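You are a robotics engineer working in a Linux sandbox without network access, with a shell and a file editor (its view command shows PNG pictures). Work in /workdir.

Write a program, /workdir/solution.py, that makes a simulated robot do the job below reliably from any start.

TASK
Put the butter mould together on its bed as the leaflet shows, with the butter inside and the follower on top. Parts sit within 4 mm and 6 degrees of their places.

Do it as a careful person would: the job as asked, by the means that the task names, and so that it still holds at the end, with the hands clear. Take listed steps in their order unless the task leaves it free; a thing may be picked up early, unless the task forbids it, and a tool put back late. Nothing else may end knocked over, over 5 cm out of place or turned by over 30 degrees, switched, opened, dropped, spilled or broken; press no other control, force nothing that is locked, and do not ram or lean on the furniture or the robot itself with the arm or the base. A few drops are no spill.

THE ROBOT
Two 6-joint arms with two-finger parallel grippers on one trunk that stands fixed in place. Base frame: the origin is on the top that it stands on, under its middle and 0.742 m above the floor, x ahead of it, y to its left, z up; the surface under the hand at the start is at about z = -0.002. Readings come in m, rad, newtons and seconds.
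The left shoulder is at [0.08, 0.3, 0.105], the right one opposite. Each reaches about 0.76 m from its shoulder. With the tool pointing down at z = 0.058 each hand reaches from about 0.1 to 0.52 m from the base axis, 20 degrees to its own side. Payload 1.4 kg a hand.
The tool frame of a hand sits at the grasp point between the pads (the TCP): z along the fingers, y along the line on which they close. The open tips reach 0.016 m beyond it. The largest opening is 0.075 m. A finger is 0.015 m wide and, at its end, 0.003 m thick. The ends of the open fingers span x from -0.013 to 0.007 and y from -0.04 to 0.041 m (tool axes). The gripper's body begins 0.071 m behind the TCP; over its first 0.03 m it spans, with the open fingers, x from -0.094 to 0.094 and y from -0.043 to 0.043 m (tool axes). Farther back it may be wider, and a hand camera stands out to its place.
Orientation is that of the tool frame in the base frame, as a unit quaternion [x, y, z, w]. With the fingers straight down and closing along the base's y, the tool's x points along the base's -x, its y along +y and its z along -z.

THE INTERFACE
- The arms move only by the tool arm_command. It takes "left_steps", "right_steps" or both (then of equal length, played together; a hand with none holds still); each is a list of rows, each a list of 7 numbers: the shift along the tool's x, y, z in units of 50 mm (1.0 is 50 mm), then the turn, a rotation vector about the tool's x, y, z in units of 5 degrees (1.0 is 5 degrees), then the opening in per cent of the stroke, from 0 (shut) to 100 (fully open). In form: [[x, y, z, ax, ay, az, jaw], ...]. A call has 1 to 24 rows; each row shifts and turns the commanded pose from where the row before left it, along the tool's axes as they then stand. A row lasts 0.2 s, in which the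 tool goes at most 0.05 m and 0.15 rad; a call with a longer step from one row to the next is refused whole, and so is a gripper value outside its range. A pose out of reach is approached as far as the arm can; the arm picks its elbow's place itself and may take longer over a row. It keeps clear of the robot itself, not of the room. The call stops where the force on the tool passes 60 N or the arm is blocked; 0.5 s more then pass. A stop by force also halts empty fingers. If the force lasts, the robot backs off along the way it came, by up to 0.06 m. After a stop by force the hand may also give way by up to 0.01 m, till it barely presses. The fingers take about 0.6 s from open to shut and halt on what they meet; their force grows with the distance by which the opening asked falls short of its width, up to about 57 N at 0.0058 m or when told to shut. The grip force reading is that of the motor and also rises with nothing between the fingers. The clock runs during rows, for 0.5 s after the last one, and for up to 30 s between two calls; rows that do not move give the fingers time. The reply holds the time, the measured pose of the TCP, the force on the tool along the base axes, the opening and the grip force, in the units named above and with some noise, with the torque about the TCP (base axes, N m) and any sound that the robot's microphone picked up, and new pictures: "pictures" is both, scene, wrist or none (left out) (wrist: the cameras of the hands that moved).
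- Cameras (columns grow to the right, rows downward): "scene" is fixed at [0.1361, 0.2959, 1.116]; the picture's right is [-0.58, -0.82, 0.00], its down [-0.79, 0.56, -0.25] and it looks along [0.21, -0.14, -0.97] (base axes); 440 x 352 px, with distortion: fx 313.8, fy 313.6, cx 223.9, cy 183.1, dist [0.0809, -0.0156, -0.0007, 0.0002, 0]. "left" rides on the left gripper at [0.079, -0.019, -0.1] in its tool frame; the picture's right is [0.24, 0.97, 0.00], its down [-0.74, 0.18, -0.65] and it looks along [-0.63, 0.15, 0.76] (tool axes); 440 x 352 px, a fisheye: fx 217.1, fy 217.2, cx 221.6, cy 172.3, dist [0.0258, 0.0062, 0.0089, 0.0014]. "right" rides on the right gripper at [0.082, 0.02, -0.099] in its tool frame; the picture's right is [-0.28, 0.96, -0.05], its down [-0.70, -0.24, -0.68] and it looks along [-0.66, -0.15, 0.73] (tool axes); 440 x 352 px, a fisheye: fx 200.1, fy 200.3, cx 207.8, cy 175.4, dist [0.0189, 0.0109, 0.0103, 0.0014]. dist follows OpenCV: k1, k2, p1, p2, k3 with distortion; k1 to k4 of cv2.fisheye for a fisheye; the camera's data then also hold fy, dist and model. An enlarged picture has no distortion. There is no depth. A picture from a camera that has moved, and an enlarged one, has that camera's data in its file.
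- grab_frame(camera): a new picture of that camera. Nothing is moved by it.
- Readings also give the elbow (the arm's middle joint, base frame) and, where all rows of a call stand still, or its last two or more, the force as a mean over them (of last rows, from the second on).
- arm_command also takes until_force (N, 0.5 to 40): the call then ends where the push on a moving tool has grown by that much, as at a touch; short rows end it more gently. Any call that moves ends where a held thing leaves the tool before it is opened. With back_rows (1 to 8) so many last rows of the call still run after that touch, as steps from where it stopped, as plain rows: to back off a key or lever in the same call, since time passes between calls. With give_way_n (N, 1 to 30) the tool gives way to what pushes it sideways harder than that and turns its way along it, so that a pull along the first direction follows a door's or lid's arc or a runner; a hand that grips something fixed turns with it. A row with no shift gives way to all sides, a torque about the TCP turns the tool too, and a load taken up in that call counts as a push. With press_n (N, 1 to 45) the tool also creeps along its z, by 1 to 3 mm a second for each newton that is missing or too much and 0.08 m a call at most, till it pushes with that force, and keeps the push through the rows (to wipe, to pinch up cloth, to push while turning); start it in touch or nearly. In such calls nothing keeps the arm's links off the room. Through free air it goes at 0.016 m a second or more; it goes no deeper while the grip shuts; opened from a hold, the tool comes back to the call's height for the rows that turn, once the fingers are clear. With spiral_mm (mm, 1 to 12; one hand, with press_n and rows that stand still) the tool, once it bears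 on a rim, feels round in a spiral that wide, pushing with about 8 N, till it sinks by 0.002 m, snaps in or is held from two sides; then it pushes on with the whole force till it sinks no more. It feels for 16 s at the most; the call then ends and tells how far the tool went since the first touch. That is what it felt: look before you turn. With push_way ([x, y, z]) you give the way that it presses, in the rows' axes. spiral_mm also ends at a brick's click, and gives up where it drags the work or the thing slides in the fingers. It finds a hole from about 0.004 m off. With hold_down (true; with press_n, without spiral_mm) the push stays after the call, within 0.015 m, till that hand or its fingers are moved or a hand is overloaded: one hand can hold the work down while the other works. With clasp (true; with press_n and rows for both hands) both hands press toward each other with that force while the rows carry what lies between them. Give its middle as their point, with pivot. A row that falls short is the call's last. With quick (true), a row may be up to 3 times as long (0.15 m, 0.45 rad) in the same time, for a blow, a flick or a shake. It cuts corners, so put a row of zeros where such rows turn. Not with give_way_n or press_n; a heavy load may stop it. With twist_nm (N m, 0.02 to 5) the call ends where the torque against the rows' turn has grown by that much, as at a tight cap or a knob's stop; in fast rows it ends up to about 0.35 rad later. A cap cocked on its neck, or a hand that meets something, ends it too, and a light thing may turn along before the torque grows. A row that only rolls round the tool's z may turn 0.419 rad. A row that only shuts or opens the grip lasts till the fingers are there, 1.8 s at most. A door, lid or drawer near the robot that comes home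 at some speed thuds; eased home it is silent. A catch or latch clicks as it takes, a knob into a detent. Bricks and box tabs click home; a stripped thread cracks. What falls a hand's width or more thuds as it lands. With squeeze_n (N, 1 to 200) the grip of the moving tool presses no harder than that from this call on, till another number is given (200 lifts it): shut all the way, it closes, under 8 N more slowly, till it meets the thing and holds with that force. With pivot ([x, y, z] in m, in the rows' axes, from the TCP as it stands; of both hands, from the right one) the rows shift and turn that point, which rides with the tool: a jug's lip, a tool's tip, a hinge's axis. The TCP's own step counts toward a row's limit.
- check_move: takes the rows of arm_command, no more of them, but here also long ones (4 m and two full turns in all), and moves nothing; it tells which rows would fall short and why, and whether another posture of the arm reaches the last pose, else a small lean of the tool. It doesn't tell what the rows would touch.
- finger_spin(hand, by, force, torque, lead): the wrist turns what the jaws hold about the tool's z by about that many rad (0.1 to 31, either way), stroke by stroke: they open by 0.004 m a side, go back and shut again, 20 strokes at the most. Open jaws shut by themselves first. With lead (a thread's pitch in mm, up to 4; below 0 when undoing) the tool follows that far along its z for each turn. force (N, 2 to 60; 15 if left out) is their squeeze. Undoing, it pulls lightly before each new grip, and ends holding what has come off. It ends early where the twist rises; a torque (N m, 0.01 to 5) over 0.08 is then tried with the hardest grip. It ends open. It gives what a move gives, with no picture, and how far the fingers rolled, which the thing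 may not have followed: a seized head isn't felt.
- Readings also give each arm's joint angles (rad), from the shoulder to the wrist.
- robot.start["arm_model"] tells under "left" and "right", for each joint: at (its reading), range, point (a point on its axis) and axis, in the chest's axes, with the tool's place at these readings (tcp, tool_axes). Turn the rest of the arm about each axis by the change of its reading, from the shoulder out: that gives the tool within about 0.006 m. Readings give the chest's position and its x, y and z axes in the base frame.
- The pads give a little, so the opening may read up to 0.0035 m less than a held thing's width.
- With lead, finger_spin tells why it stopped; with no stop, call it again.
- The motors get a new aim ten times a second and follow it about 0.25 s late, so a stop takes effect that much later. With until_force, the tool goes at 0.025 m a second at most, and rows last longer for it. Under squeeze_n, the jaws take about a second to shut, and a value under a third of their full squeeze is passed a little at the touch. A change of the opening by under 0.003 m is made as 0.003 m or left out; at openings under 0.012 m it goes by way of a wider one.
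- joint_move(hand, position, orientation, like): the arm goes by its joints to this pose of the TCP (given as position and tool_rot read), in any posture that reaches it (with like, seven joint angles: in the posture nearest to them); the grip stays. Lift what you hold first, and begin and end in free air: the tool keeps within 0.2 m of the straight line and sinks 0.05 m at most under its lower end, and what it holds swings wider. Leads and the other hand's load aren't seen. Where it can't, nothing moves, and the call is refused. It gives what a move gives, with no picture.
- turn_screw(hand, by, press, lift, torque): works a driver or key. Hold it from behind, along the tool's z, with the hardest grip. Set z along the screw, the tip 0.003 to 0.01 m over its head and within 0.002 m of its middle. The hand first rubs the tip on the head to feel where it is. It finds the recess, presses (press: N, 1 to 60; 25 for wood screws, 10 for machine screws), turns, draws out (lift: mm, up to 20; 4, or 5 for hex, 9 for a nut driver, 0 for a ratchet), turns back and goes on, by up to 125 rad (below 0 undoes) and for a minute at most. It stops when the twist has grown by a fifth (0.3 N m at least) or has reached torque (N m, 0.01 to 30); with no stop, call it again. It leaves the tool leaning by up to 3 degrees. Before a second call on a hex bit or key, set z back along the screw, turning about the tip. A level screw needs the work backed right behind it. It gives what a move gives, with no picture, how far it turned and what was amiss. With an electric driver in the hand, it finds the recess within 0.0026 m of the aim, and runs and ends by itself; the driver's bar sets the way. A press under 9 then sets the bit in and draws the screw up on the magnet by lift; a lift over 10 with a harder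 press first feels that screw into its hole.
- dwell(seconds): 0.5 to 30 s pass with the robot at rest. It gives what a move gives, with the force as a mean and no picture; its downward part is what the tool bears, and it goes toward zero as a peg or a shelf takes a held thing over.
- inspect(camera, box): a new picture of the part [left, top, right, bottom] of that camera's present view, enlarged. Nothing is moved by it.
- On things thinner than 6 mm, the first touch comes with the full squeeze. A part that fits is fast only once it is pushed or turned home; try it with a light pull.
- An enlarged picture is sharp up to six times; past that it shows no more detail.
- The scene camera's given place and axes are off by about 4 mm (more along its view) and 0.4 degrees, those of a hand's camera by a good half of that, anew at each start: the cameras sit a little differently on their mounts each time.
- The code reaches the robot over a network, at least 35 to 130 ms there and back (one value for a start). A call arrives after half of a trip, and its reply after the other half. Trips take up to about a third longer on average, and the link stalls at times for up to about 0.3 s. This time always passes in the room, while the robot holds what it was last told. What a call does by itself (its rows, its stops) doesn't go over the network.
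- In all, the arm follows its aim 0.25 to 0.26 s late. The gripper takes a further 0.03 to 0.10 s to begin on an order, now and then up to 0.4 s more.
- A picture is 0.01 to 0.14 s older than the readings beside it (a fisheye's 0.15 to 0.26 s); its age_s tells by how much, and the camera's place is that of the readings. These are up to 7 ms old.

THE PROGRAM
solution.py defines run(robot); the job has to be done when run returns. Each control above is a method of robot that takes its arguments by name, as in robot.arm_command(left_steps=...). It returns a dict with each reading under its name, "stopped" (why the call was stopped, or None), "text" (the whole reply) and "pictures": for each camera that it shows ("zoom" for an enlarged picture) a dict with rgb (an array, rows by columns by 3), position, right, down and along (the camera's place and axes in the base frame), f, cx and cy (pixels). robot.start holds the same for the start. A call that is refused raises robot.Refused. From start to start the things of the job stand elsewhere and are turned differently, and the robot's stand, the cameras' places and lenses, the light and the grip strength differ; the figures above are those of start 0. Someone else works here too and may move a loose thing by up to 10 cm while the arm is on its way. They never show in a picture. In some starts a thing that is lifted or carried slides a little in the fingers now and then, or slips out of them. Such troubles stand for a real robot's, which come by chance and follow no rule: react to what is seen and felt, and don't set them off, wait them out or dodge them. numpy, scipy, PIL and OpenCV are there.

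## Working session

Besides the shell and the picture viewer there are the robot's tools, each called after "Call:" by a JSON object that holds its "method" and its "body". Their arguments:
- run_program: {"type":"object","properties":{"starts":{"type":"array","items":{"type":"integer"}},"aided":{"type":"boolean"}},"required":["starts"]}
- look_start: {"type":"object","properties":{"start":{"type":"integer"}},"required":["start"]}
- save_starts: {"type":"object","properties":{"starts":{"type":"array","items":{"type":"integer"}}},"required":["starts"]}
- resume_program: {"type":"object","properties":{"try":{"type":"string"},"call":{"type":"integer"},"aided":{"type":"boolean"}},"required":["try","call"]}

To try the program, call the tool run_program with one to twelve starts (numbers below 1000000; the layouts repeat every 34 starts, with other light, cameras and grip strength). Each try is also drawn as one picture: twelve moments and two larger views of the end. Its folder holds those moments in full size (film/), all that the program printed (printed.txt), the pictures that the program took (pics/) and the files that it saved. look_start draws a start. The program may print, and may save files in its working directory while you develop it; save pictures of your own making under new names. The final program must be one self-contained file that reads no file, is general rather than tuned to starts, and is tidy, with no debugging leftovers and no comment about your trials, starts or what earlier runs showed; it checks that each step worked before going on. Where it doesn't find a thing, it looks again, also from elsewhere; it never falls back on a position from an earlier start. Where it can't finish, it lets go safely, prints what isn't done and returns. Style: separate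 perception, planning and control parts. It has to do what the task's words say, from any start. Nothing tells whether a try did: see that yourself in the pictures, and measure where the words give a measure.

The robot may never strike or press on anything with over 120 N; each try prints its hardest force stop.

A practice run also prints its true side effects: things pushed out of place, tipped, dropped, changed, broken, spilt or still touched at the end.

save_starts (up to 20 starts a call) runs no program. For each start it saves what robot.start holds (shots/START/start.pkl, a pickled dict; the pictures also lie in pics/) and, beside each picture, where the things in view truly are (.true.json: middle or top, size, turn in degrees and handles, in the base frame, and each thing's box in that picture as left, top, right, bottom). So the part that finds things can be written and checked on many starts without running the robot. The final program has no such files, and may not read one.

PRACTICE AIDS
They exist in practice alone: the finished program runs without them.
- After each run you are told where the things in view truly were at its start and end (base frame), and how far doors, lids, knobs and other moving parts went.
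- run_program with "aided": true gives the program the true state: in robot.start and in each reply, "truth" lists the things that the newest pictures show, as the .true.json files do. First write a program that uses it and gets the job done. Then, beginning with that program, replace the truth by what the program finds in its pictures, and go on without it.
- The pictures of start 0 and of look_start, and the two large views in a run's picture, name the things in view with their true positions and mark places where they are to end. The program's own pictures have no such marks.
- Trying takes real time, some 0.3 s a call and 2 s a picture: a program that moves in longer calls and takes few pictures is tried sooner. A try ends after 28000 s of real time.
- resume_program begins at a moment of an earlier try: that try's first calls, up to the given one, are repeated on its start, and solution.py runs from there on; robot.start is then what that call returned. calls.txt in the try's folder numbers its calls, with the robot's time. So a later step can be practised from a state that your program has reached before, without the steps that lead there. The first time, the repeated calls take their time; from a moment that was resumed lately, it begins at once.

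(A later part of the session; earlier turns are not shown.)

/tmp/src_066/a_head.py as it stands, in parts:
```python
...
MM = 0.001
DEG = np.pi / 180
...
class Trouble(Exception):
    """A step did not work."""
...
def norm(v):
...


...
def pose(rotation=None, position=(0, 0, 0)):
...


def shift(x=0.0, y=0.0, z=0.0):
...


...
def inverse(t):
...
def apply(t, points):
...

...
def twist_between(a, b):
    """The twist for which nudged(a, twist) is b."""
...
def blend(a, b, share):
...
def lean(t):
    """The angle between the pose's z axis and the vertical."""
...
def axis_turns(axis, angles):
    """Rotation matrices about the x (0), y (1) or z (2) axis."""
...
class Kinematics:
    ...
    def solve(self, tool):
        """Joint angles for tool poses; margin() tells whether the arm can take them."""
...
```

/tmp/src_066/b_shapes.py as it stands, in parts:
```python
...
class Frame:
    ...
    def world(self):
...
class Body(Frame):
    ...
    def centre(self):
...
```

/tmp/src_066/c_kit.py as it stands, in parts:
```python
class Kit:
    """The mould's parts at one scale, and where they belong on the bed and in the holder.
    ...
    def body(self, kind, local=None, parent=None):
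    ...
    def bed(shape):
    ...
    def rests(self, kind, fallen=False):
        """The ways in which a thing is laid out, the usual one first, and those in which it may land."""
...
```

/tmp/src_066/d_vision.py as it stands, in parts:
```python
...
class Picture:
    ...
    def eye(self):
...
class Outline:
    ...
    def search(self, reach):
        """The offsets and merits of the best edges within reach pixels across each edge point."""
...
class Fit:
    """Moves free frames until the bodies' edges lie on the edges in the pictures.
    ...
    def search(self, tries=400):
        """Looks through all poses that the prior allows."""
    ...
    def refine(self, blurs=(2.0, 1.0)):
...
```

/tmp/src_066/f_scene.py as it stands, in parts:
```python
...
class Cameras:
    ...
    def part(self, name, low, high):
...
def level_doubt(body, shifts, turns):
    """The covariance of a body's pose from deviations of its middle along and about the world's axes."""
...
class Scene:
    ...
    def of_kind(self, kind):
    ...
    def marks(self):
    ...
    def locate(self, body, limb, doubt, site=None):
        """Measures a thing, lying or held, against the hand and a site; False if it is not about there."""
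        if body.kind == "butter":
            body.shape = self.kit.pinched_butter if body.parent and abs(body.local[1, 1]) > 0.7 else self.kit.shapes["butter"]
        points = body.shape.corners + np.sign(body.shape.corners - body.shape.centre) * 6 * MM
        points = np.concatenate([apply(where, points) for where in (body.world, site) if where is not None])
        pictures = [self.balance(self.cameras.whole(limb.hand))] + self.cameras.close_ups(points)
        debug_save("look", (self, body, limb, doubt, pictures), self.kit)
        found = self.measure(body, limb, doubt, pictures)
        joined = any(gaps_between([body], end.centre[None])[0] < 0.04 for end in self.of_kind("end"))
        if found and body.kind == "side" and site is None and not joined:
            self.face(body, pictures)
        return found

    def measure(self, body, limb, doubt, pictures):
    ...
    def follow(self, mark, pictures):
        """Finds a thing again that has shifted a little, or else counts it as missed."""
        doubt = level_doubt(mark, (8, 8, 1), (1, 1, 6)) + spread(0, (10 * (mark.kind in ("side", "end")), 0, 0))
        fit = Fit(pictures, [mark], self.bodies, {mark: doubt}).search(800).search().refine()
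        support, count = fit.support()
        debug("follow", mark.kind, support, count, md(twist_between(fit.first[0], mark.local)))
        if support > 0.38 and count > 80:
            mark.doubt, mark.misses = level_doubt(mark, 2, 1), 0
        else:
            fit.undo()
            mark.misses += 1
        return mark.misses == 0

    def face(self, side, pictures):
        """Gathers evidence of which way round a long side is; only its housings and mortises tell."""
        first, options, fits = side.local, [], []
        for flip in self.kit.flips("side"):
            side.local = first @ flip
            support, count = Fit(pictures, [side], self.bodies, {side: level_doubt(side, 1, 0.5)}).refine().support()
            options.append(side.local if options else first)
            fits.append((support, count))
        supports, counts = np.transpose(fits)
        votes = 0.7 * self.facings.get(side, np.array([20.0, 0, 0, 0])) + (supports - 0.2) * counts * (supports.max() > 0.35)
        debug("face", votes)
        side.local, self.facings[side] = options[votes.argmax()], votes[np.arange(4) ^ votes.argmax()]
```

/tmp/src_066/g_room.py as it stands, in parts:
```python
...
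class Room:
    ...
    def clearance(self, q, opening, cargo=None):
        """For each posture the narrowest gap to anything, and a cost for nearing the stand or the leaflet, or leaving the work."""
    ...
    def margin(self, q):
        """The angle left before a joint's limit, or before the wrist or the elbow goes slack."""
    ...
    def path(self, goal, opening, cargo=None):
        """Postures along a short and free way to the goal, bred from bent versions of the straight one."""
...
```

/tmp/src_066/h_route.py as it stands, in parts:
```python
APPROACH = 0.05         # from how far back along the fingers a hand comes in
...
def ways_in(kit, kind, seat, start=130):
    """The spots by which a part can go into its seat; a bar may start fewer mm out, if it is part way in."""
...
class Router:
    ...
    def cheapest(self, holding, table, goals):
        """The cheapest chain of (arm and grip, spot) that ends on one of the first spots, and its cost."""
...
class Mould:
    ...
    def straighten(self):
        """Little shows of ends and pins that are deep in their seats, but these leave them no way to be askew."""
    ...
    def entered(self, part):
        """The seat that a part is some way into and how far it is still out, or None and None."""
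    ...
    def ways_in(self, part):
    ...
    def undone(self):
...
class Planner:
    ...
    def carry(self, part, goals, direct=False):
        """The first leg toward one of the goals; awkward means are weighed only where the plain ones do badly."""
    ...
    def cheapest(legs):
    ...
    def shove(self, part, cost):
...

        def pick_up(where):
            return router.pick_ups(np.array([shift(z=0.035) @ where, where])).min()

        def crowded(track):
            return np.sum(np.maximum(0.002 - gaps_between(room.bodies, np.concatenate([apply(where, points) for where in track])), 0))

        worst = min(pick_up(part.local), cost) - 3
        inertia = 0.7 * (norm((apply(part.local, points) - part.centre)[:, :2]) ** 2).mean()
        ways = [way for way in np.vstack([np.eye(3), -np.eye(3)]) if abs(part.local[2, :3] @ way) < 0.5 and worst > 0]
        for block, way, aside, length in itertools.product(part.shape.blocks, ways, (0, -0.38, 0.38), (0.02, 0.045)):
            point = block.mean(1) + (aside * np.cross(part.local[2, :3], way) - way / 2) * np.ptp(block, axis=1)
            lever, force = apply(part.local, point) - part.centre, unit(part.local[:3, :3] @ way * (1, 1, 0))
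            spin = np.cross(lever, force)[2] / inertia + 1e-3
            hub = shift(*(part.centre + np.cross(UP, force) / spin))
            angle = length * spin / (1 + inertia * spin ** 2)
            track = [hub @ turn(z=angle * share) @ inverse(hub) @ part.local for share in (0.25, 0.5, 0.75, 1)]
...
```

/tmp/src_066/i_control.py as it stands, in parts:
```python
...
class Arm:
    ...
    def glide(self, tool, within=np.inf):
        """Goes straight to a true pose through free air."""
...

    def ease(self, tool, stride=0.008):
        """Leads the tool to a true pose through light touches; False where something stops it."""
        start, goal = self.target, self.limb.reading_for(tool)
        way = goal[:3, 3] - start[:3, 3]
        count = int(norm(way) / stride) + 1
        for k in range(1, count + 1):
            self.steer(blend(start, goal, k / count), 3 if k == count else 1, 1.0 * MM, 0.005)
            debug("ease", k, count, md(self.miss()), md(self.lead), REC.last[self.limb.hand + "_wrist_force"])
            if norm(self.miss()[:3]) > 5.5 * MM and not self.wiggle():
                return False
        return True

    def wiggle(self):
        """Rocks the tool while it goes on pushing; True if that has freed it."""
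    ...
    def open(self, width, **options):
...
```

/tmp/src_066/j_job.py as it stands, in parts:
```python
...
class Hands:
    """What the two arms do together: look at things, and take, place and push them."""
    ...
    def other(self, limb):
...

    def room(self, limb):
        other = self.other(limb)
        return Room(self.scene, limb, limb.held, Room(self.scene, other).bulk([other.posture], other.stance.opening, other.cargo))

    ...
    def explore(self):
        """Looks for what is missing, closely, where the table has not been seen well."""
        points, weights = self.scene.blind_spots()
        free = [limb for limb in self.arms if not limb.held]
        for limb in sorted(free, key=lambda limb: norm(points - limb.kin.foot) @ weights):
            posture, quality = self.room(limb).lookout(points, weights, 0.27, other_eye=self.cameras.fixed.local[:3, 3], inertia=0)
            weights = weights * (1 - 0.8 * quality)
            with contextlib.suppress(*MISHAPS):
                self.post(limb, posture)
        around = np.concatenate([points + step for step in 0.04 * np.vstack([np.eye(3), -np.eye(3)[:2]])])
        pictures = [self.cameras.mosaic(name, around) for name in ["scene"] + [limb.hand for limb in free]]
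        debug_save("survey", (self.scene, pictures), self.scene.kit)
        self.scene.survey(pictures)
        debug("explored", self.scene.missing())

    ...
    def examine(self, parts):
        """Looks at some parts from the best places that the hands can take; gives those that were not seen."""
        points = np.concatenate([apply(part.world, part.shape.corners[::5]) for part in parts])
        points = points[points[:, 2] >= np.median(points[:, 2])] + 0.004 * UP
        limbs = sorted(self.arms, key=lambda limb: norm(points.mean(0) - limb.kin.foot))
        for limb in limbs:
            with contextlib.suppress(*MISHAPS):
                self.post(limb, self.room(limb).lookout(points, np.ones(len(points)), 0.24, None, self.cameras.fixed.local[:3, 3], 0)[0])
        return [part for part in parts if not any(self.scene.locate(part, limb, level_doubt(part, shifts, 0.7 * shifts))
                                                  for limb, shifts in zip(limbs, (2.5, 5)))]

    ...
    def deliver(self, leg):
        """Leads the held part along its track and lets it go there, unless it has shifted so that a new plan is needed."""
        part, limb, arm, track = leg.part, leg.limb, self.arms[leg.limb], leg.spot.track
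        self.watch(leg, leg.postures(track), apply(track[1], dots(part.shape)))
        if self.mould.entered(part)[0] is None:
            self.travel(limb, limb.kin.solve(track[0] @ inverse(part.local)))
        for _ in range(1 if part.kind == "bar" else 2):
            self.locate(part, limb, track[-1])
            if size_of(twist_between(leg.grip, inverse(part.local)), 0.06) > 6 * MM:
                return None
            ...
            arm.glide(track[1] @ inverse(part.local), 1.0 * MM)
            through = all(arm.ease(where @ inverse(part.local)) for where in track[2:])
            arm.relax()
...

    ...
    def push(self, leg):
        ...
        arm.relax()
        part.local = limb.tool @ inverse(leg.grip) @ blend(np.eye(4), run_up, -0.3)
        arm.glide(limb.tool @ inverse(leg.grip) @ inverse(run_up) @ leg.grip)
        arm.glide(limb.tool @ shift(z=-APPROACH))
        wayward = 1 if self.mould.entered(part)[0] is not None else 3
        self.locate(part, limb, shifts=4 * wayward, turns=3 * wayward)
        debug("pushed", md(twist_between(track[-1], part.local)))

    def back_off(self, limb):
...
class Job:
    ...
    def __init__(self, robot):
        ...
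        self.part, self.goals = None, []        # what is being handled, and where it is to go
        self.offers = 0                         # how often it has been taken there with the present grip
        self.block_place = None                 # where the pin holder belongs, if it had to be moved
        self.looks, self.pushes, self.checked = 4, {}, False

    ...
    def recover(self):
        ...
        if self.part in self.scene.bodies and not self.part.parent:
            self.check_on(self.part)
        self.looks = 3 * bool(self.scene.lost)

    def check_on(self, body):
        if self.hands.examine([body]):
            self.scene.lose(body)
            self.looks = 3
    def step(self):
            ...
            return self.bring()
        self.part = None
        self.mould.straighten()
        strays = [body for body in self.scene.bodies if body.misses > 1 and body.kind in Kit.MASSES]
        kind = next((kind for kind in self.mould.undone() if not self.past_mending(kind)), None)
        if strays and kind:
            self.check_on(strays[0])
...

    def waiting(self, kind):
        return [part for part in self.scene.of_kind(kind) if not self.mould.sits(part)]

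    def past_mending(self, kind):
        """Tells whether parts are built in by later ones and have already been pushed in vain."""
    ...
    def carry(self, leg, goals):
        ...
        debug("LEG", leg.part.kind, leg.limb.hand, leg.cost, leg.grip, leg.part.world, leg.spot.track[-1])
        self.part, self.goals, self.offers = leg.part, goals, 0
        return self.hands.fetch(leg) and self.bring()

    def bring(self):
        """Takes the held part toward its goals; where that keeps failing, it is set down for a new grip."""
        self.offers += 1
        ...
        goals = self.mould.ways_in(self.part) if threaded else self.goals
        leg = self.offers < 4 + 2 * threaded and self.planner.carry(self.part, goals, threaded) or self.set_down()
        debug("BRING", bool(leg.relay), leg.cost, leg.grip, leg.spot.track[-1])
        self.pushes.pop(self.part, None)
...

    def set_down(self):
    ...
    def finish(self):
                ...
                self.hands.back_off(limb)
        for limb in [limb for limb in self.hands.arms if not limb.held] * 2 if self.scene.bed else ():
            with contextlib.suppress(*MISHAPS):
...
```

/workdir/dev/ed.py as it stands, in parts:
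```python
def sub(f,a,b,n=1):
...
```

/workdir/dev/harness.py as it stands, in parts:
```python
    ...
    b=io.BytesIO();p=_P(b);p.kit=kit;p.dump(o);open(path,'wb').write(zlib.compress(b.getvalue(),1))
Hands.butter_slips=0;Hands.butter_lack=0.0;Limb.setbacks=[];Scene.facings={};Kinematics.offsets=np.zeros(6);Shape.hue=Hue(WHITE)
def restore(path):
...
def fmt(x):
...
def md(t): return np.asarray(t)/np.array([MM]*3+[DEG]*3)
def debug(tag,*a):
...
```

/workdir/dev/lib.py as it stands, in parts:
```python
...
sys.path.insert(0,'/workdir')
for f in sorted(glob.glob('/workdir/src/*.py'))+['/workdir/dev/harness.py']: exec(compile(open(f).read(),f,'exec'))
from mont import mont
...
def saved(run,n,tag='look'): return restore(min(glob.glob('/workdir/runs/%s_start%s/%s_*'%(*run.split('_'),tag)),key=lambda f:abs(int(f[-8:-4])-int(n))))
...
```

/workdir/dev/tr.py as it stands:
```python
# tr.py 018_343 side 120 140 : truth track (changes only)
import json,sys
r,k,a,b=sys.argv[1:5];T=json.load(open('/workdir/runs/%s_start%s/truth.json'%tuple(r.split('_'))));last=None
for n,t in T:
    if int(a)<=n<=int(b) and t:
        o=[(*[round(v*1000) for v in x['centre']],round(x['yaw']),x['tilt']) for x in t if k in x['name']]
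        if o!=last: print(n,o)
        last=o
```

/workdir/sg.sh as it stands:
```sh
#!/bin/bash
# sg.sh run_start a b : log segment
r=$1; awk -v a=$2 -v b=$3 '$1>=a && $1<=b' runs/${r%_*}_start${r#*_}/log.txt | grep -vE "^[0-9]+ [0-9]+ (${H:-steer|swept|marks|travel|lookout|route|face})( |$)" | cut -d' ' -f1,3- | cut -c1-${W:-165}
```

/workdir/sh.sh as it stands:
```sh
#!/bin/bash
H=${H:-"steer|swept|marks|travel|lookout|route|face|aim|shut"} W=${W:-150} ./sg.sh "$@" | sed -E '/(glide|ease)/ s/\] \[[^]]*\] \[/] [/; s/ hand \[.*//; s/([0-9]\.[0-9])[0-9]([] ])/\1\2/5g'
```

```bash
cd /workdir && cat dev/look.py; ./sh.sh 066_485 400 408 | grep -E "pin" | cut -c1-160;  ./sh.sh 066_485 612 622 | grep -E "pin" | cut -c1-160; ./sh.sh 066_498 160 180 | grep -E "pin" | cut -c1-160; ./sh.sh 066_498 425 470 | grep -E "pin" | cut -c1-160; OMP_NUM_THREADS=1 python dev/look.py 066_485 407 621 848
```

```text
# usage: look.py run_dir n1 n2 ...   (re-measures saved looks, draws overlays)
exec(open('/workdir/dev/lib.py').read())
VERB+=os.environ.get('V','').split();ims=[]
for n in sys.argv[1:]:
    if '_' in n: RUN=n;continue
    S,b,limb,doubt,P=restore(min(glob.glob('runs/%s_start%s/look_*'%tuple(RUN.split('_'))),key=lambda f:abs(int(f[-8:-4])-int(n))))
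    t=time.time();ok=S.measure(b,limb,doubt,P) if not os.environ.get('RAW') else 0;print(n,ok,'%.1fs'%(time.time()-t),fmt(inverse(S.bed.local)@b.world))
    row=[draw(p,[b]+[m for m in S.marks() if m is not b],S.bodies,1,text=n) for p in P]
    ims+=row+[row[0]*0]*(4-len(row))
mont(ims,4,'/tmp/a.png')
400 follow pin 0.31 50 [2.10 10.07 1.64 -1.1 0.2 -0.1]
407 look pin  4 0.24 673 0.39 1.00 all 0.48 body [4.6 9.7 0.6 -7.0 4.0 0.1]
621 look pin  4 0.31 494 0.71 1.00 all 0.43 body [5.1 1.1 -0.4 0.1 2.9 0.0]
160 follow pin 0.22 380 [0.32 0.02 0.17 -0.3 -0.2 0.1]
166 follow pin 0.25 396 [-1.08 0.48 -0.06 4.5 0.2 -1.3]
174 look pin  4 0.23 643 0.24 1.00 all 0.44 body [-1.0 0.4 -0.1 -1.5 1.4 0.0]
178 look pin  4 0.33 648 0.75 1.00 all 0.47 body [-0.9 0.2 -0.0 1.9 10.8 -0.0]
437 look pin  4 0.20 636 0.15 1.00 all 0.35 body [2.1 9.4 -0.1 -7.0 2.1 -0.0]
441 look pin  4 0.45 610 0.88 1.00 all 0.50 body [0.4 14.3 -0.0 -6.7 5.8 0.0]
407 True 1.5s <68.9 -116.8 -9.0 99.9 -44.0 123.1>
621 True 0.9s <54.7 -187.4 -11.7 57.2 -91.8 38.8>
848 True 1.5s <54.0 -187.4 -11.8 51.0 -94.8 37.8>
```

View /tmp/a.png

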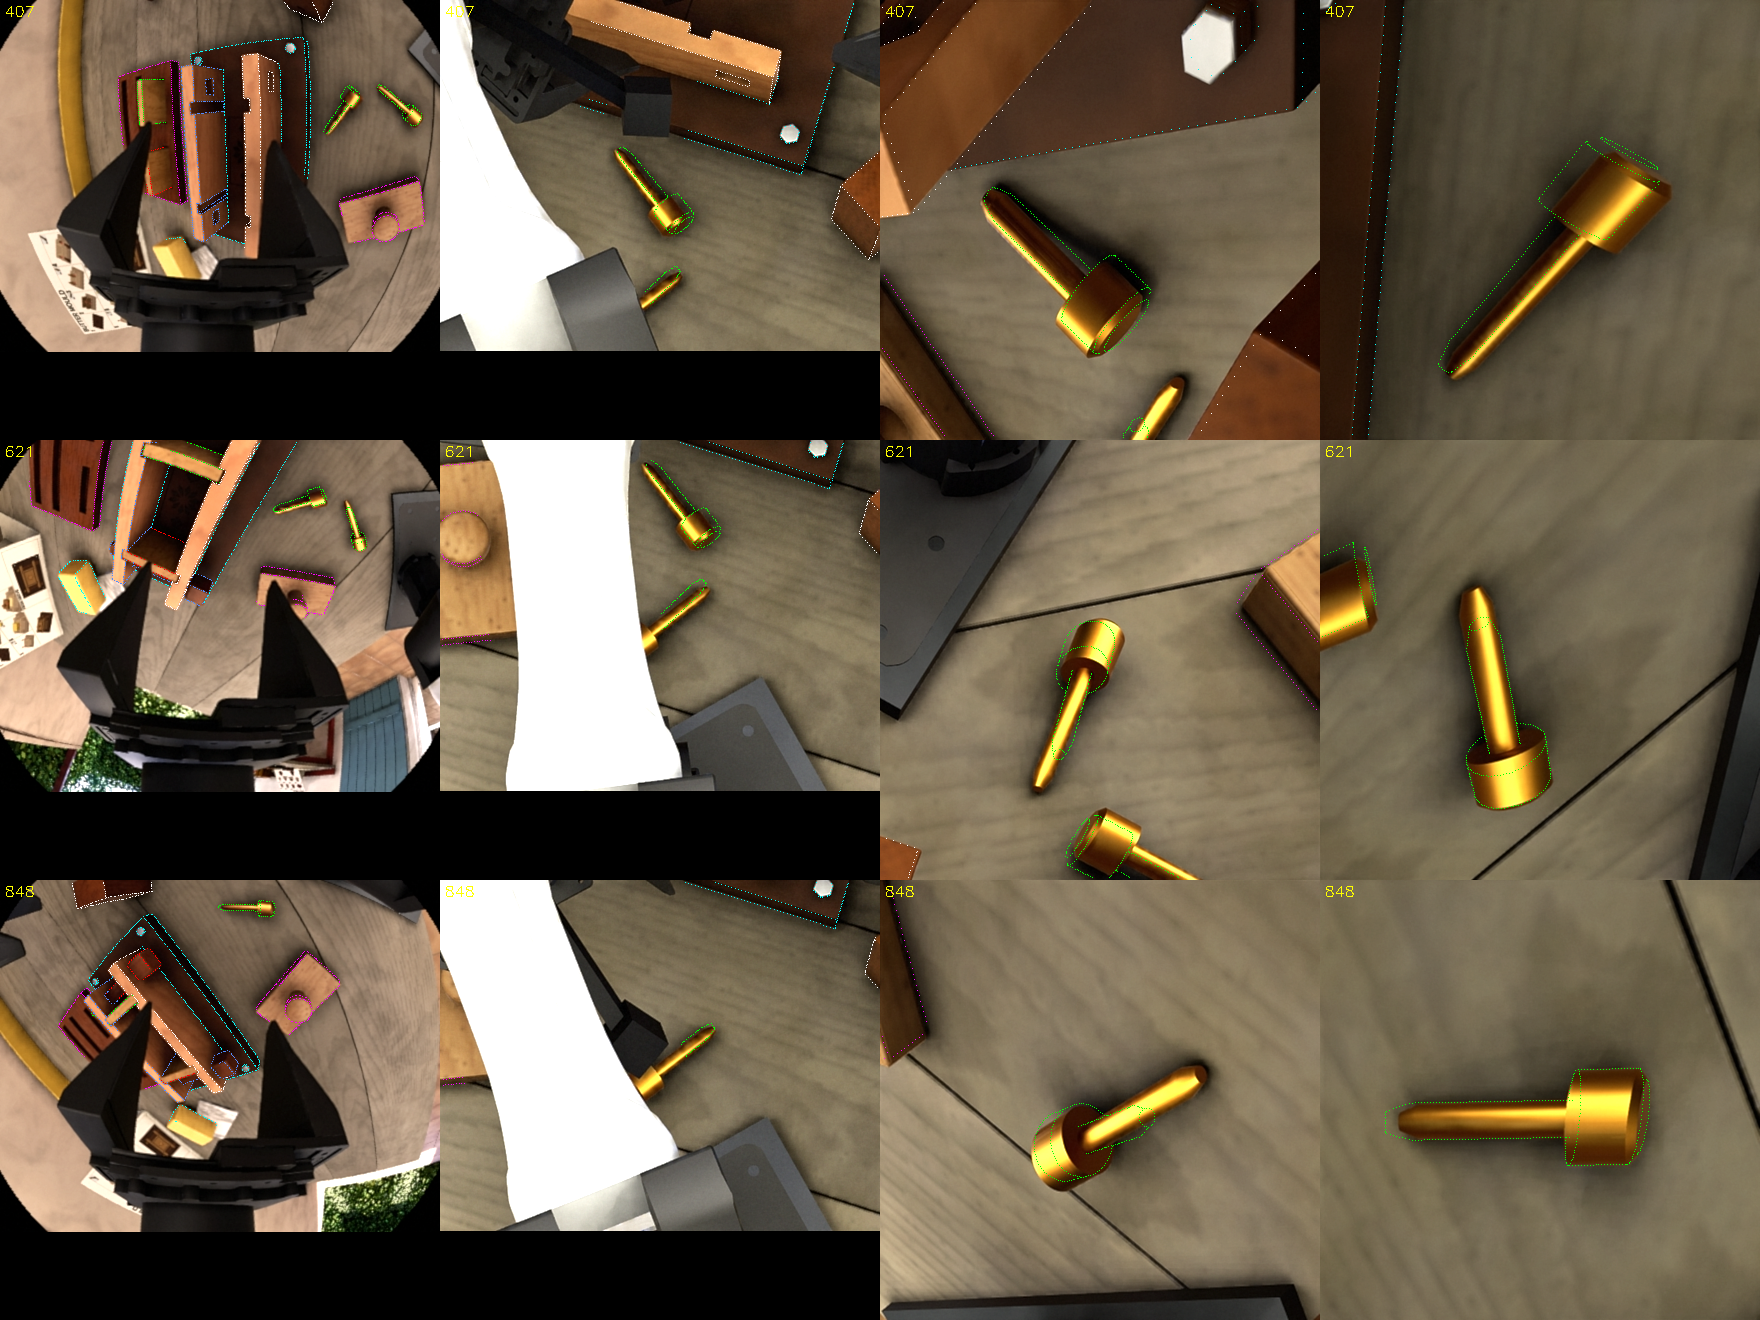

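```bash
cd /workdir && cat > /tmp/e1.py <<'EOF'
exec(open('/workdir/dev/ed.py').read())
sub('f_scene.py','''        found = self.measure(body, limb, doubt, pictures)
        joined''','''        found = self.measure(body, limb, doubt, pictures)
        if self.reconsider(body, pictures):
            found = self.measure(body, limb, level_doubt(body, 2, 2), pictures)
        joined''')
sub('f_scene.py','''        """Finds a thing again that has shifted a little, or else counts it as missed."""
''','''        """Finds a thing again that has shifted a little, or else counts it as missed."""
        if self.reconsider(mark, pictures):
            return True
''')
sub('f_scene.py','''    def face(self, side, pictures):''','''    def reconsider(self, body, pictures):
        """Tries the poses for which a thing is easily mistaken; True if one of them fits much better.

        A bar that slides along its mortises looks much the same, and so does a pin that swings about its head.
        """
        first, fits = body.local, []
        if body.kind == "bar" and not body.parent and body.centre[2] > self.bed.local[2, 3] + 0.02:
            rivals, spreads = [first @ shift(x * MM) for x in range(-40, 41, 5) if x], (1.5, 0.7)
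        elif body.kind == "pin" and not body.parent and lean(first) > 30 * DEG:
            flat = self.kit.rests("pin")[0][:3, :3]
            rivals, spreads = [pose(about @ flat, first[:3, 3]) for about in axis_turns(2, np.arange(0, 360, 30) * DEG)], (4, (4, 4, 12))
        else:
            return False
        for where in [first] + rivals:
            body.local = where
            support, count = Fit(pictures, [body], self.bodies, {body: level_doubt(body, *spreads)}).search().refine().support()
            fits.append((support * (count > 80), body.local) if fits else (max(support + 0.05, 0.35), first))
            if fits[0][0] > 0.53:
                break
        body.local = max(fits, key=lambda fit: fit[0])[1]
        debug("reconsider", body.kind, [fit[0] for fit in fits], body.local is not first)
        return body.local is not first

    def face(self, side, pictures):''')
EOF
python /tmp/e1.py; cat > /tmp/t6.py <<'EOF'
exec(open('/workdir/dev/lib.py').read())
VERB+=['reconsider'];ims=[]
for n in sys.argv[1:]:
    if '_' in n: RUN=n;continue
    S,b,limb,doubt,P=saved(RUN,n)
    t=time.time();ok=S.measure(b,limb,doubt,P)
    if S.reconsider(b,P): ok=S.measure(b,limb,level_doubt(b,2,2),P)
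    print(RUN,n,b.kind,ok,'%.1fs'%(time.time()-t),fmt(b.centre/MM),'%.0f'%(lean(b.world)/DEG),[fmt(x.centre/MM) for x in S.of_kind('bar')])
EOF
OMP_NUM_THREADS=1 python /tmp/t6.py 066_485 407 621 848 944 948 955 1196 1230 066_500 718 728 734 743 066_498 174 178 437
```

```text
reconsider pin [0.51 0.46 0.46 0.10 0.14 0.15 0.10 0.18 0.18 0.08 0.13 0.13 0.08] False
066_485 407 pin True 3.2s [207.73 180.96 4.43] 82 ['[194.44 -208.39 6.75]', '[22.78 -112.29 7.84]']
reconsider pin [0.38 0.15 0.12 0.13 0.17 0.15 0.10 0.17 0.12 0.06 0.39 0.39 0.07] True
066_485 621 pin True 4.2s [153.68 218.60 3.31] 82 ['[374.00 193.14 48.95]', '[22.74 -112.14 6.10]']
reconsider bar [0.35 0.06 0.06 0.06 0.07 0.12 0.14 0.08 0.00 0.00 0.00 0.00 0.00 0.00 0.00 0.00 0.00] False
reconsider pin [0.44 0.14 0.11 0.08 0.18 0.17 0.07 0.15 0.14 0.06 0.41 0.33 0.07] False
066_485 848 pin True 4.2s [152.88 219.39 9.82] 105 ['[374.00 193.14 48.95]', '[261.02 86.47 49.02]']
reconsider bar [0.35 0.00 0.00 0.00 0.00 0.25 0.15 0.12 0.11 0.07 0.05 0.10 0.07 0.07 0.06 0.05 0.07] False
066_485 944 pin True 2.9s [407.02 158.79 60.97] 3 ['[373.27 193.23 49.41]', '[261.02 86.47 49.02]']
reconsider bar [0.35 0.22 0.26 0.23 0.24 0.20 0.17 0.16 0.13 0.12 0.11 0.10 0.12 0.12 0.10 0.15 0.08] False
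066_485 948 pin True 2.7s [411.18 153.60 97.81] 1 ['[373.27 193.23 49.41]', '[261.02 86.47 49.02]']
reconsider bar [0.35 0.00 0.00 0.00 0.00 0.00 0.00 0.00 0.12 0.06 0.06 0.06 0.07 0.08 0.08 0.05 0.07] False
066_485 955 pin True 2.4s [411.08 152.90 81.60] 2 ['[373.27 193.23 49.41]', '[261.02 86.47 49.02]']
reconsider bar [0.50 0.16 0.17 0.18 0.22 0.21 0.24 0.26 0.45 0.45 0.29 0.24 0.23 0.24 0.20 0.17 0.17] False
066_485 1196 bar True 4.7s [358.04 211.30 47.98] 1 ['[358.04 211.30 47.98]', '[260.21 85.40 48.86]']
reconsider bar [0.51 0.12 0.13 0.14 0.16 0.17 0.18 0.25 0.31 0.36 0.26 0.22 0.25 0.20 0.20 0.21 0.20] False
066_485 1230 bar True 5.0s [365.81 202.66 48.04] 1 ['[365.81 202.66 48.04]', '[260.21 85.40 48.86]']
reconsider pin [0.35 0.13 0.18 0.06 0.12 0.16 0.07 0.17 0.22 0.07 0.66 0.68 0.07] True
066_500 718 pin True 2.0s [163.37 -422.15 7.16] 82 ['[342.72 -286.53 50.32]', '[314.78 -137.11 50.87]']
reconsider pin [0.35 0.10 0.12 0.07 0.15 0.19 0.06 0.13 0.10 0.10 0.23 0.58 0.10] True
066_500 728 pin True 2.4s [163.55 -422.40 5.67] 82 ['[342.72 -286.53 50.32]', '[314.78 -137.11 50.87]']
reconsider pin [0.35 0.10 0.13 0.09 0.21 0.22 0.10 0.12 0.12 0.10 0.23 0.60 0.10] True
066_500 734 pin True 1.5s [163.82 -422.27 5.87] 82 ['[342.72 -286.53 50.32]', '[314.78 -137.11 50.87]']
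reconsider pin [0.35 0.10 0.12 0.09 0.16 0.18 0.10 0.08 0.10 0.11 0.17 0.49 0.10] True
066_500 743 pin True 1.7s [164.07 -421.99 5.45] 82 ['[342.72 -286.53 50.32]', '[314.78 -137.11 50.87]']
reconsider pin [0.35 0.11 0.10 0.16 0.15 0.09 0.12 0.11 0.09 0.47 0.34 0.11 0.13] True
066_498 174 pin True 4.2s [262.90 -36.58 5.71] 82 ['[141.41 -20.83 10.24]', '[186.22 346.17 11.39]']
reconsider pin [0.62] False
066_498 178 pin True 1.4s [260.85 -36.14 10.19] 96 ['[141.44 -20.96 9.89]', '[186.22 346.17 11.39]']
reconsider pin [0.35 0.06 0.05 0.06 0.04 0.05 0.06 0.03 0.04 0.25 0.18 0.04 0.08] False
066_498 437 pin False 2.3s [260.73 -36.18 9.78] 96 ['[418.09 315.10 52.62]', '[185.78 346.18 10.47]']
```

```bash
cd /workdir; python dev/tr.py 066_498 pin 170 445 | head; python dev/tr.py 066_485 pin 600 850 | head -3; ls runs/066_start485/look_* | sed 's/.*look_//;s/.pkl//' | awk '$1>955' | tr '\n' ' '; OMP_NUM_THREADS=1 python /tmp/t6.py 066_485 967 973 980 1096 1124 1175 1182 | cut -c1-200
```

```text
170 [(256, -32, 2, 163, 82), (394, 9, 2, -103, 82), (187, 161, 11, -162, 0)]
198 [(265, -36, 2, -149, 82), (393, -1, 2, -154, 82), (187, 161, 11, -162, 0)]
199 [(265, -36, 2, -147, 82), (393, -1, 2, -155, 82), (187, 161, 11, -162, 0)]
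600 [(153, 219, 1, -171, 82), (208, 184, 1, -21, 82), (134, 79, 38, -168, 90)]
628 [(208, 184, 1, -21, 82), (134, 79, 38, -168, 90)]
686 [(153, 219, 1, -171, 82), (208, 184, 1, -21, 82), (134, 79, 38, -168, 90)]
0967 0973 0980 0988 1002 1011 1018 1090 1095 1102 1118 1124 1128 1133 1142 1148 1153 1170 1175 1182 1196 1203 1213 1230 1238 1242 1245 1249 1252 1256 1259 1262 1266 1270 reconsider bar [0.35 0.00 0.00 0.00 0.00 0.00 0.20 0.19 0.14 0.09 0.08 0.05 0.09 0.07 0.05 0.05 0.07] False
066_485 967 pin True 2.6s [411.42 154.24 61.35] 1 ['[373.27 193.23 49.41]', '[261.02 86.47 49.02]']
reconsider bar [0.35 0.21 0.25 0.34 0.40 0.20 0.20 0.13 0.11 0.12 0.11 0.12 0.08 0.10 0.08 0.07 0.07] True
066_485 973 pin True 3.3s [411.98 150.08 33.18] 1 ['[358.23 212.51 48.36]', '[261.02 86.47 49.02]']
reconsider bar [0.37 0.22 0.24 0.28 0.40 0.40 0.28 0.25 0.28 0.25 0.23 0.20 0.24 0.23 0.20 0.18 0.16] True
066_485 980 bar True 5.6s [357.60 211.22 48.79] 2 ['[357.60 211.22 48.79]', '[261.02 86.47 49.02]']
066_485 1096 butter True 1.3s [318.61 141.15 110.25] 0 ['[372.82 194.67 49.56]', '[260.34 86.13 49.73]']
066_485 1124 butter True 2.6s [316.11 138.34 38.23] 1 ['[372.92 194.67 49.35]', '[260.03 85.53 49.12]']
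066_485 1175 follower True 1.2s [314.36 137.65 87.01] 1 ['[372.63 195.06 49.56]', '[260.21 85.40 48.86]']
reconsider bar [0.35 0.25 0.29 0.34 0.45 0.45 0.31 0.26 0.25 0.21 0.19 0.18 0.20 0.21 0.15 0.15 0.15] True
066_485 1182 bar True 7.7s [358.66 211.38 47.73] 1 ['[358.66 211.38 47.73]', '[260.21 85.40 48.86]']
```

```bash
cd /workdir && cat > /tmp/e2.py <<'EOF'
exec(open('/workdir/dev/ed.py').read())
sub('f_scene.py','''            fits.append((support * (count > 80), body.local) if fits else (max(support + 0.05, 0.35), first))
            if fits[0][0] > 0.53:
                break
''','''            fits.append((support * (count > 80), body.local) if fits else (max(support + 0.05 * (body.kind == "bar"), 0.35), first))
            if fits[0][0] > 0.5:
                break
''')
sub('f_scene.py','True if one of them fits much better.','True if one of them fits better.')
sub('i_control.py','''    def ease(self, tool, stride=0.008):
        """Leads the tool to a true pose through light touches; False where something stops it."""''','''    def ease(self, tool, insist=True):
        """Leads the tool to a true pose through light touches; False where something stops it."""''')
sub('i_control.py','count = int(norm(way) / stride) + 1','count = int(norm(way) / 0.008) + 1')
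sub('i_control.py','> 5.5 * MM and not self.wiggle():','> 5.5 * MM and not (insist and self.wiggle()):')
sub('j_job.py','for _ in range(1 if part.kind == "bar" else 2):','for _ in range(1 if part.kind in ("bar", "pin") else 2):')
sub('j_job.py','through = all(arm.ease(where @ inverse(part.local)) for where in track[2:])','through = all(arm.ease(where @ inverse(part.local), part.kind not in ("pin", "butter")) for where in track[2:])')
sub('j_job.py','''        """Looks at some parts from the best places that the hands can take; gives those that were not seen."""''','''        """Looks at some parts from the best places that the empty hands can take; gives those that were not seen."""''')
sub('j_job.py','limbs = sorted(self.arms, key=lambda limb: norm(points.mean(0) - limb.kin.foot))','limbs = sorted(self.empty(), key=lambda limb: norm(points.mean(0) - limb.kin.foot))')
sub('j_job.py','for limb, shifts in zip(limbs, (2.5, 5)))]','for limb, shifts in zip(limbs * 2, (2.5, 5)))]')
sub('j_job.py','''        free = [limb for limb in self.arms if not limb.held]
        for limb in sorted(free, key''','''        for limb in sorted(self.empty(), key''')
sub('j_job.py','[limb.hand for limb in free]]','[limb.hand for limb in self.empty()]]')
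sub('j_job.py','''    def room(self, limb):''','''    def empty(self):
        return [limb for limb in self.arms if not limb.held]

    def room(self, limb):''')
sub('j_job.py','for limb in [limb for limb in self.hands.arms if not limb.held] * 2 if','for limb in self.hands.empty() * 2 if')
sub('j_job.py','''        part.local = limb.tool @ inverse(leg.grip) @ blend(np.eye(4), run_up, -0.3)
        arm.glide(limb.tool @ inverse(leg.grip) @ inverse(run_up) @ leg.grip)
        arm.glide(limb.tool @ shift(z=-APPROACH))
        wayward = 1 if self.mould.entered(part)[0] is not None else 3
        self.locate(part, limb, shifts=4 * wayward, turns=3 * wayward)
        debug("pushed", md(twist_between(track[-1], part.local)))
''','''        start, part.local = part.local, limb.tool @ inverse(leg.grip) @ blend(np.eye(4), run_up, -0.3)
        arm.glide(limb.tool @ inverse(leg.grip) @ inverse(run_up) @ leg.grip)
        arm.glide(limb.tool @ shift(z=-APPROACH))
        if self.mould.entered(part)[0] is None:
            self.trace(part, limb, start)
        else:
            self.locate(part, limb)
        debug("pushed", md(twist_between(track[-1], part.local)))

    def trace(self, part, limb, start):
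        """Finds a part on the way along which it was shoved; it may have slid off the fingers early."""
        end = part.local
        for share in (1, 0.65, 0.3, 0):
            part.local = blend(start, end, share)
            if self.scene.locate(part, limb, level_doubt(part, (12, 12, 6), 9)):
                break
        moved, planned = (norm(apply(where, part.shape.corners) - apply(start, part.shape.corners)).mean() for where in (part.local, end))
        if moved < 0.3 * planned:
            raise Trouble("the %s has not gone where it was pushed" % part.kind)
''')
sub('j_job.py','''        self.offers = 0                         # how often it has been taken there with the present grip
''','''        self.offers, self.stage = 0, None       # how often it was taken there with this grip, and what was due at first
''')
sub('j_job.py','''            self.check_on(self.part)
        self.looks = 3 * bool(self.scene.lost)
''','''            self.check_on(self.part)
        disturbed = [body for body in self.scene.marks() if body.misses and self.mould.entered(body)[0] is not None]
        if disturbed and self.part and self.part.parent:
            self.hands.examine(disturbed)
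        self.looks = 3 * bool(self.scene.lost)
''')
sub('j_job.py','''        self.part = None
        self.mould.straighten()
        strays = [body for body in self.scene.bodies if body.misses > 1 and body.kind in Kit.MASSES]
        kind = next((kind for kind in self.mould.undone() if not self.past_mending(kind)), None)
''','''        self.part, kind = None, self.due()
        strays = [body for body in self.scene.bodies if body.misses > 1 and body.kind in Kit.MASSES]
''')
sub('j_job.py','''    def waiting(self, kind):''','''    def due(self):
        """The kind of part that comes next."""
        self.mould.straighten()
        return next((kind for kind in self.mould.undone() if not self.past_mending(kind)), None)

    def waiting(self, kind):''')
sub('j_job.py','self.part, self.goals, self.offers = leg.part, goals, 0','self.part, self.goals, self.offers, self.stage = leg.part, goals, 0, self.due()')
sub('j_job.py','''        """Takes the held part toward its goals; where that keeps failing, it is set down for a new grip."""''','''        """Takes the held part toward its goals; it is set down if that keeps failing or has undone an earlier step."""''')
sub('j_job.py','''        leg = self.offers < 4 + 2 * threaded and self.planner.carry(self.part, goals, threaded) or self.set_down()
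''','''        hopeful = self.offers == 1 or self.offers < 4 + 2 * threaded and self.due() == self.stage
        leg = hopeful and self.planner.carry(self.part, goals, threaded) or self.set_down()
''')
sub('h_route.py','inertia = 0.7 * (norm','inertia = (1.5 if part.kind == "butter" else 0.7) * (norm')
sub('/workdir/dev/harness.py','Hands.butter_slips=0;','Job.stage=None;Hands.butter_slips=0;')
EOF
python /tmp/e2.py; grep -n "ease(" src/*.py; cat dev/stuck.py; ./sh.sh 066_500 478 500 | cut -c1-200
```

```text
src/i_control.py:126:    def ease(self, tool, insist=True):
src/j_job.py:122:            self.release(limb)
src/j_job.py:177:            through = all(arm.ease(where @ inverse(part.local), part.kind not in ("pin", "butter")) for where in track[2:])
src/j_job.py:183:                return self.release(limb)
src/j_job.py:192:            if not self.arms[limb].ease(part.world @ shift(out) @ self.scene.kit.at(-128) @ inverse(part.local)):
src/j_job.py:208:    def release(self, limb):
src/j_job.py:229:        all(arm.ease(where @ leg.grip) for where in track[2:])
src/j_job.py:432:                    self.hands.release(limb)
# stuck.py RUN n kind : why no route from a checkpoint
exec(open('/workdir/dev/lib.py').read());exec(open('/workdir/dev/top.py').read())
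job=saved(sys.argv[1],sys.argv[2],'ck');S=job.scene;k=sys.argv[3]
for p in job.waiting(k):
    src=job.mould.way_out(p);goals=job.mould.ways_in(p);print(fmt(p.world),len(goals),job.mould.entered(p)[1],'over',job.planner.overturned(p))
    for need in (0,1):
        R=Router(S,p,grips(S.kit,k,S.cameras.limbs['left'].figure,need));f=lambda c:'%d/%s'%(np.isfinite(c).sum(),fmt(c.min((1,2))))
        G=np.array([R.costs(g.track,True).min((1,2))+R.obstruction(g)+g.cost for g in goals]);G0=np.array([R.costs(g.track,False).min((1,2))+g.cost for g in goals])
        print(need,'src',f(R.costs(src,False)),f(R.costs(src,True)),'goals',fmt(G0),fmt(G))
    rs=rest_spots(S,p,S.kit.rests(k)[0],np.random.default_rng(0));print('rests',len(rs))
im=topview(S);px=lambda p:(int(350-(p[1]-0.1)*700/.9),int(350-(p[0]-.35)*700/.9))
for c in S.cells[S.bare>.6]: cv2.circle(im,px(c),1,(0,200,0),-1)
for r in rs: cv2.circle(im,px(r.track[-1,:3,3]),2,(0,0,255),-1)
cv2.imwrite('/tmp/a.png',im[...,::-1])
480 glide [-0.98 -0.85 -0.20 -0.11 -0.1 -0.0] [-0.3 -0.7 0.1]
483 look bar held 3 0.73 703 0.95 0.94 all 0.70 body [0.1 1.3 2.9 -0.2 0.9 0.1]
483 BRING False 1.86 <-0.2 -1.6 31.1 -116.3 -116.4 -22.3> <274.3 -299.4 40.4 0.0 0.0 10.4>
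483 TROUBLE no free way for the right arm
488 glide [-0.98 0.87 3.12 0.23 -0.0 0.1] [0.5 0.2 -0.8]
491 look bar held 3 0.71 658 0.93 0.94 all 0.70 body [0.0 -0.0 -0.1 0.2 -0.3 0.1]
491 BRING False 2.30 <-0.1 -1.4 31.3 -116.6 -116.2 -21.7> <261.5 -301.7 40.4 0.0 0.0 10.4>
493 TROUBLE no free way for the right arm
499 look bar held 2 0.69 570 0.91 0.94 all 0.68 body [0.0 -0.2 -0.7 0.1 -0.5 0.1]
499 BRING False 2.28 <0.1 -1.1 32.1 -116.7 -115.8 -21.0> <261.5 -301.7 40.4 0.0 0.0 10.4>
499 TROUBLE no free way for the right arm
```

```bash
cd /workdir && grep -H "no free way" runs/0[4-6]*/log.txt | cut -c1-110; ls runs/066_start500/ck_* | tr '\n' ' '; cat > /tmp/t7.py <<'EOF'
exec(open('/workdir/dev/lib.py').read())
job=saved(sys.argv[1],sys.argv[2],'ck');S=job.scene;H=job.hands;P=job.planner
leg=P.carry(job.part,job.goals) if job.part and job.part.parent else P.cheapest([P.carry(p,job.mould.ways_in(p)) for p in job.waiting(job.due())])
limb=leg.limb;part=leg.part;idle=H.other(limb)
goal=limb.kin.solve(leg.spot.track[0]@inverse(part.local)) if part.parent else limb.kin.solve(part.world@leg.grip@shift(z=-APPROACH))
R=H.room(limb);print(limb.hand,'start',fmt(limb.posture),'goal',fmt(goal),'idle',fmt(idle.posture))
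q=np.linspace(limb.posture,goal,15);op=limb.stance.opening
print('gap',fmt(R.clearance(q,op,limb.cargo)[0]/MM));print('nocargo',fmt(R.clearance(q,op)[0]/MM));print('margin',fmt(R.margin(q)))
nb=R.neighbour;R.neighbour=None;print('alone',fmt(R.clearance(q,op,limb.cargo)[0]/MM))
for n in (nb,None):
    R.neighbour=n
    try: t=time.time();R.path(goal,op,limb.cargo);print('ok',time.time()-t)
    except Trouble as e: print(e,time.time()-t)
EOF
OMP_NUM_THREADS=1 python /tmp/t7.py 066_500 491;OMP_NUM_THREADS=1 python /tmp/t7.py 066_500 499; OMP_NUM_THREADS=1 python /tmp/t7.py 066_500 401; OMP_NUM_THREADS=1 python /tmp/t7.py 066_485 570
```

```text
runs/052_start404/log.txt:619 1225 TROUBLE no free way for the right arm
runs/066_start485/log.txt:562 1141 TROUBLE no free way for the left arm
runs/066_start500/log.txt:404 885 TROUBLE no free way for the left arm
runs/066_start500/log.txt:483 1031 TROUBLE no free way for the right arm
runs/066_start500/log.txt:493 1056 TROUBLE no free way for the right arm
runs/066_start500/log.txt:499 1069 TROUBLE no free way for the right arm
runs/066_start500/ck_0043.pkl runs/066_start500/ck_0112.pkl runs/066_start500/ck_0185.pkl runs/066_start500/ck_0251.pkl runs/066_start500/ck_0318.pkl runs/066_start500/ck_0379.pkl runs/066_start500/ck_0401.pkl runs/066_start500/ck_0414.pkl runs/066_start500/ck_0461.pkl runs/066_start500/ck_0491.pkl runs/066_start500/ck_0499.pkl runs/066_start500/ck_0505.pkl runs/066_start500/ck_0531.pkl runs/066_start500/ck_0592.pkl runs/066_start500/ck_0616.pkl runs/066_start500/ck_0665.pkl runs/066_start500/ck_0711.pkl runs/066_start500/ck_0728.pkl runs/066_start500/ck_0743.pkl runs/066_start500/ck_0776.pkl runs/066_start500/ck_0804.pkl runs/066_start500/ck_0854.pkl runs/066_start500/ck_0903.pkl runs/066_start500/ck_0984.pkl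 runs/066_start500/ck_1042.pkl runs/066_start500/ck_1081.pkl right start [1.35 0.73 1.04 1.32 0.38 -1.82] goal [-0.69 -0.22 2.31 1.38 -0.17 0.69] idle [-1.62 -0.27 1.12 1.34 -0.73 0.94]
gap [13.88 4.27 31.62 3.00 -6.83 -4.43 -3.81 -4.75 -3.00 11.04 15.59 7.86 3.66 4.92 13.16]
nocargo [13.88 4.27 31.62 40.00 13.37 11.87 12.61 11.06 10.14 22.39 36.21 39.81 40.00 40.00 27.81]
margin [0.23 0.22 0.21 0.21 0.20 0.20 0.19 0.19 0.18 0.18 0.17 0.17 0.16 0.16 0.15]
alone [40.00 40.00 38.09 3.00 -6.83 -4.43 -3.81 -4.75 -3.00 11.04 15.59 7.86 3.66 4.92 13.16]
ok 1.5226833820343018
ok 0.49726247787475586
right start [1.35 0.73 1.04 1.32 0.38 -1.82] goal [-0.74 -0.25 2.37 1.31 -0.21 0.62] idle [-0.73 -0.37 1.50 0.78 0.40 1.05]
gap [36.13 -6.17 -24.80 -14.83 -5.62 -6.74 -4.76 -6.06 -4.71 12.04 18.15 10.45 5.78 6.36 13.74]
nocargo [36.13 -6.17 -24.80 -14.83 13.83 10.71 9.93 7.13 5.10 18.85 32.94 31.41 32.71 38.57 15.00]
margin [0.22 0.22 0.22 0.22 0.22 0.22 0.22 0.22 0.22 0.22 0.22 0.22 0.22 0.22 0.22]
alone [40.00 40.00 36.64 0.47 -5.62 -6.74 -4.76 -6.06 -4.71 12.04 18.15 10.45 5.78 6.36 13.74]
no free way for the right arm 3.1055777072906494
ok 0.5740718841552734
left start [-0.40 0.38 1.23 1.17 0.68 -0.09] goal [-1.39 0.93 0.74 1.47 -0.17 1.63] idle [0.94 -0.33 2.17 1.06 0.10 -0.91]
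gap [40.00 40.00 40.00 40.00 40.00 40.00 27.71 -0.57 -22.69 -34.47 -50.42 -67.65 -71.25 -74.65 -59.11]
nocargo [40.00 40.00 40.00 40.00 40.00 40.00 27.71 -0.57 -22.69 -34.47 -50.42 -67.65 -71.25 -74.65 -59.11]
margin [0.28 0.27 0.25 0.24 0.23 0.22 0.21 0.20 0.19 0.17 0.16 0.14 0.12 0.10 0.08]
alone [40.00 40.00 40.00 40.00 40.00 40.00 40.00 40.00 27.75 10.73 11.50 5.23 -7.97 17.23 28.36]
no free way for the left arm 2.455364942550659
ok 0.35566163063049316
left start [-1.11 0.87 0.76 1.33 0.51 1.24] goal [0.31 -0.44 2.38 1.00 0.40 1.08] idle [1.41 -0.16 0.91 1.28 0.12 1.33]
gap [34.19 40.00 40.00 40.00 40.00 40.00 40.00 39.92 35.96 29.31 20.96 9.58 -2.19 -3.27 3.97]
nocargo [40.00 40.00 40.00 40.00 40.00 40.00 40.00 40.00 39.82 35.62 31.30 40.00 40.00 23.61 10.25]
margin [0.12 0.16 0.20 0.23 0.27 0.31 0.34 0.37 0.39 0.41 0.44 0.46 0.48 0.51 0.53]
alone [34.19 40.00 40.00 40.00 40.00 40.00 40.00 39.92 35.96 29.31 20.96 9.58 -2.19 -3.27 3.97]
ok 0.8941082954406738
ok 0.4816000461578369
```

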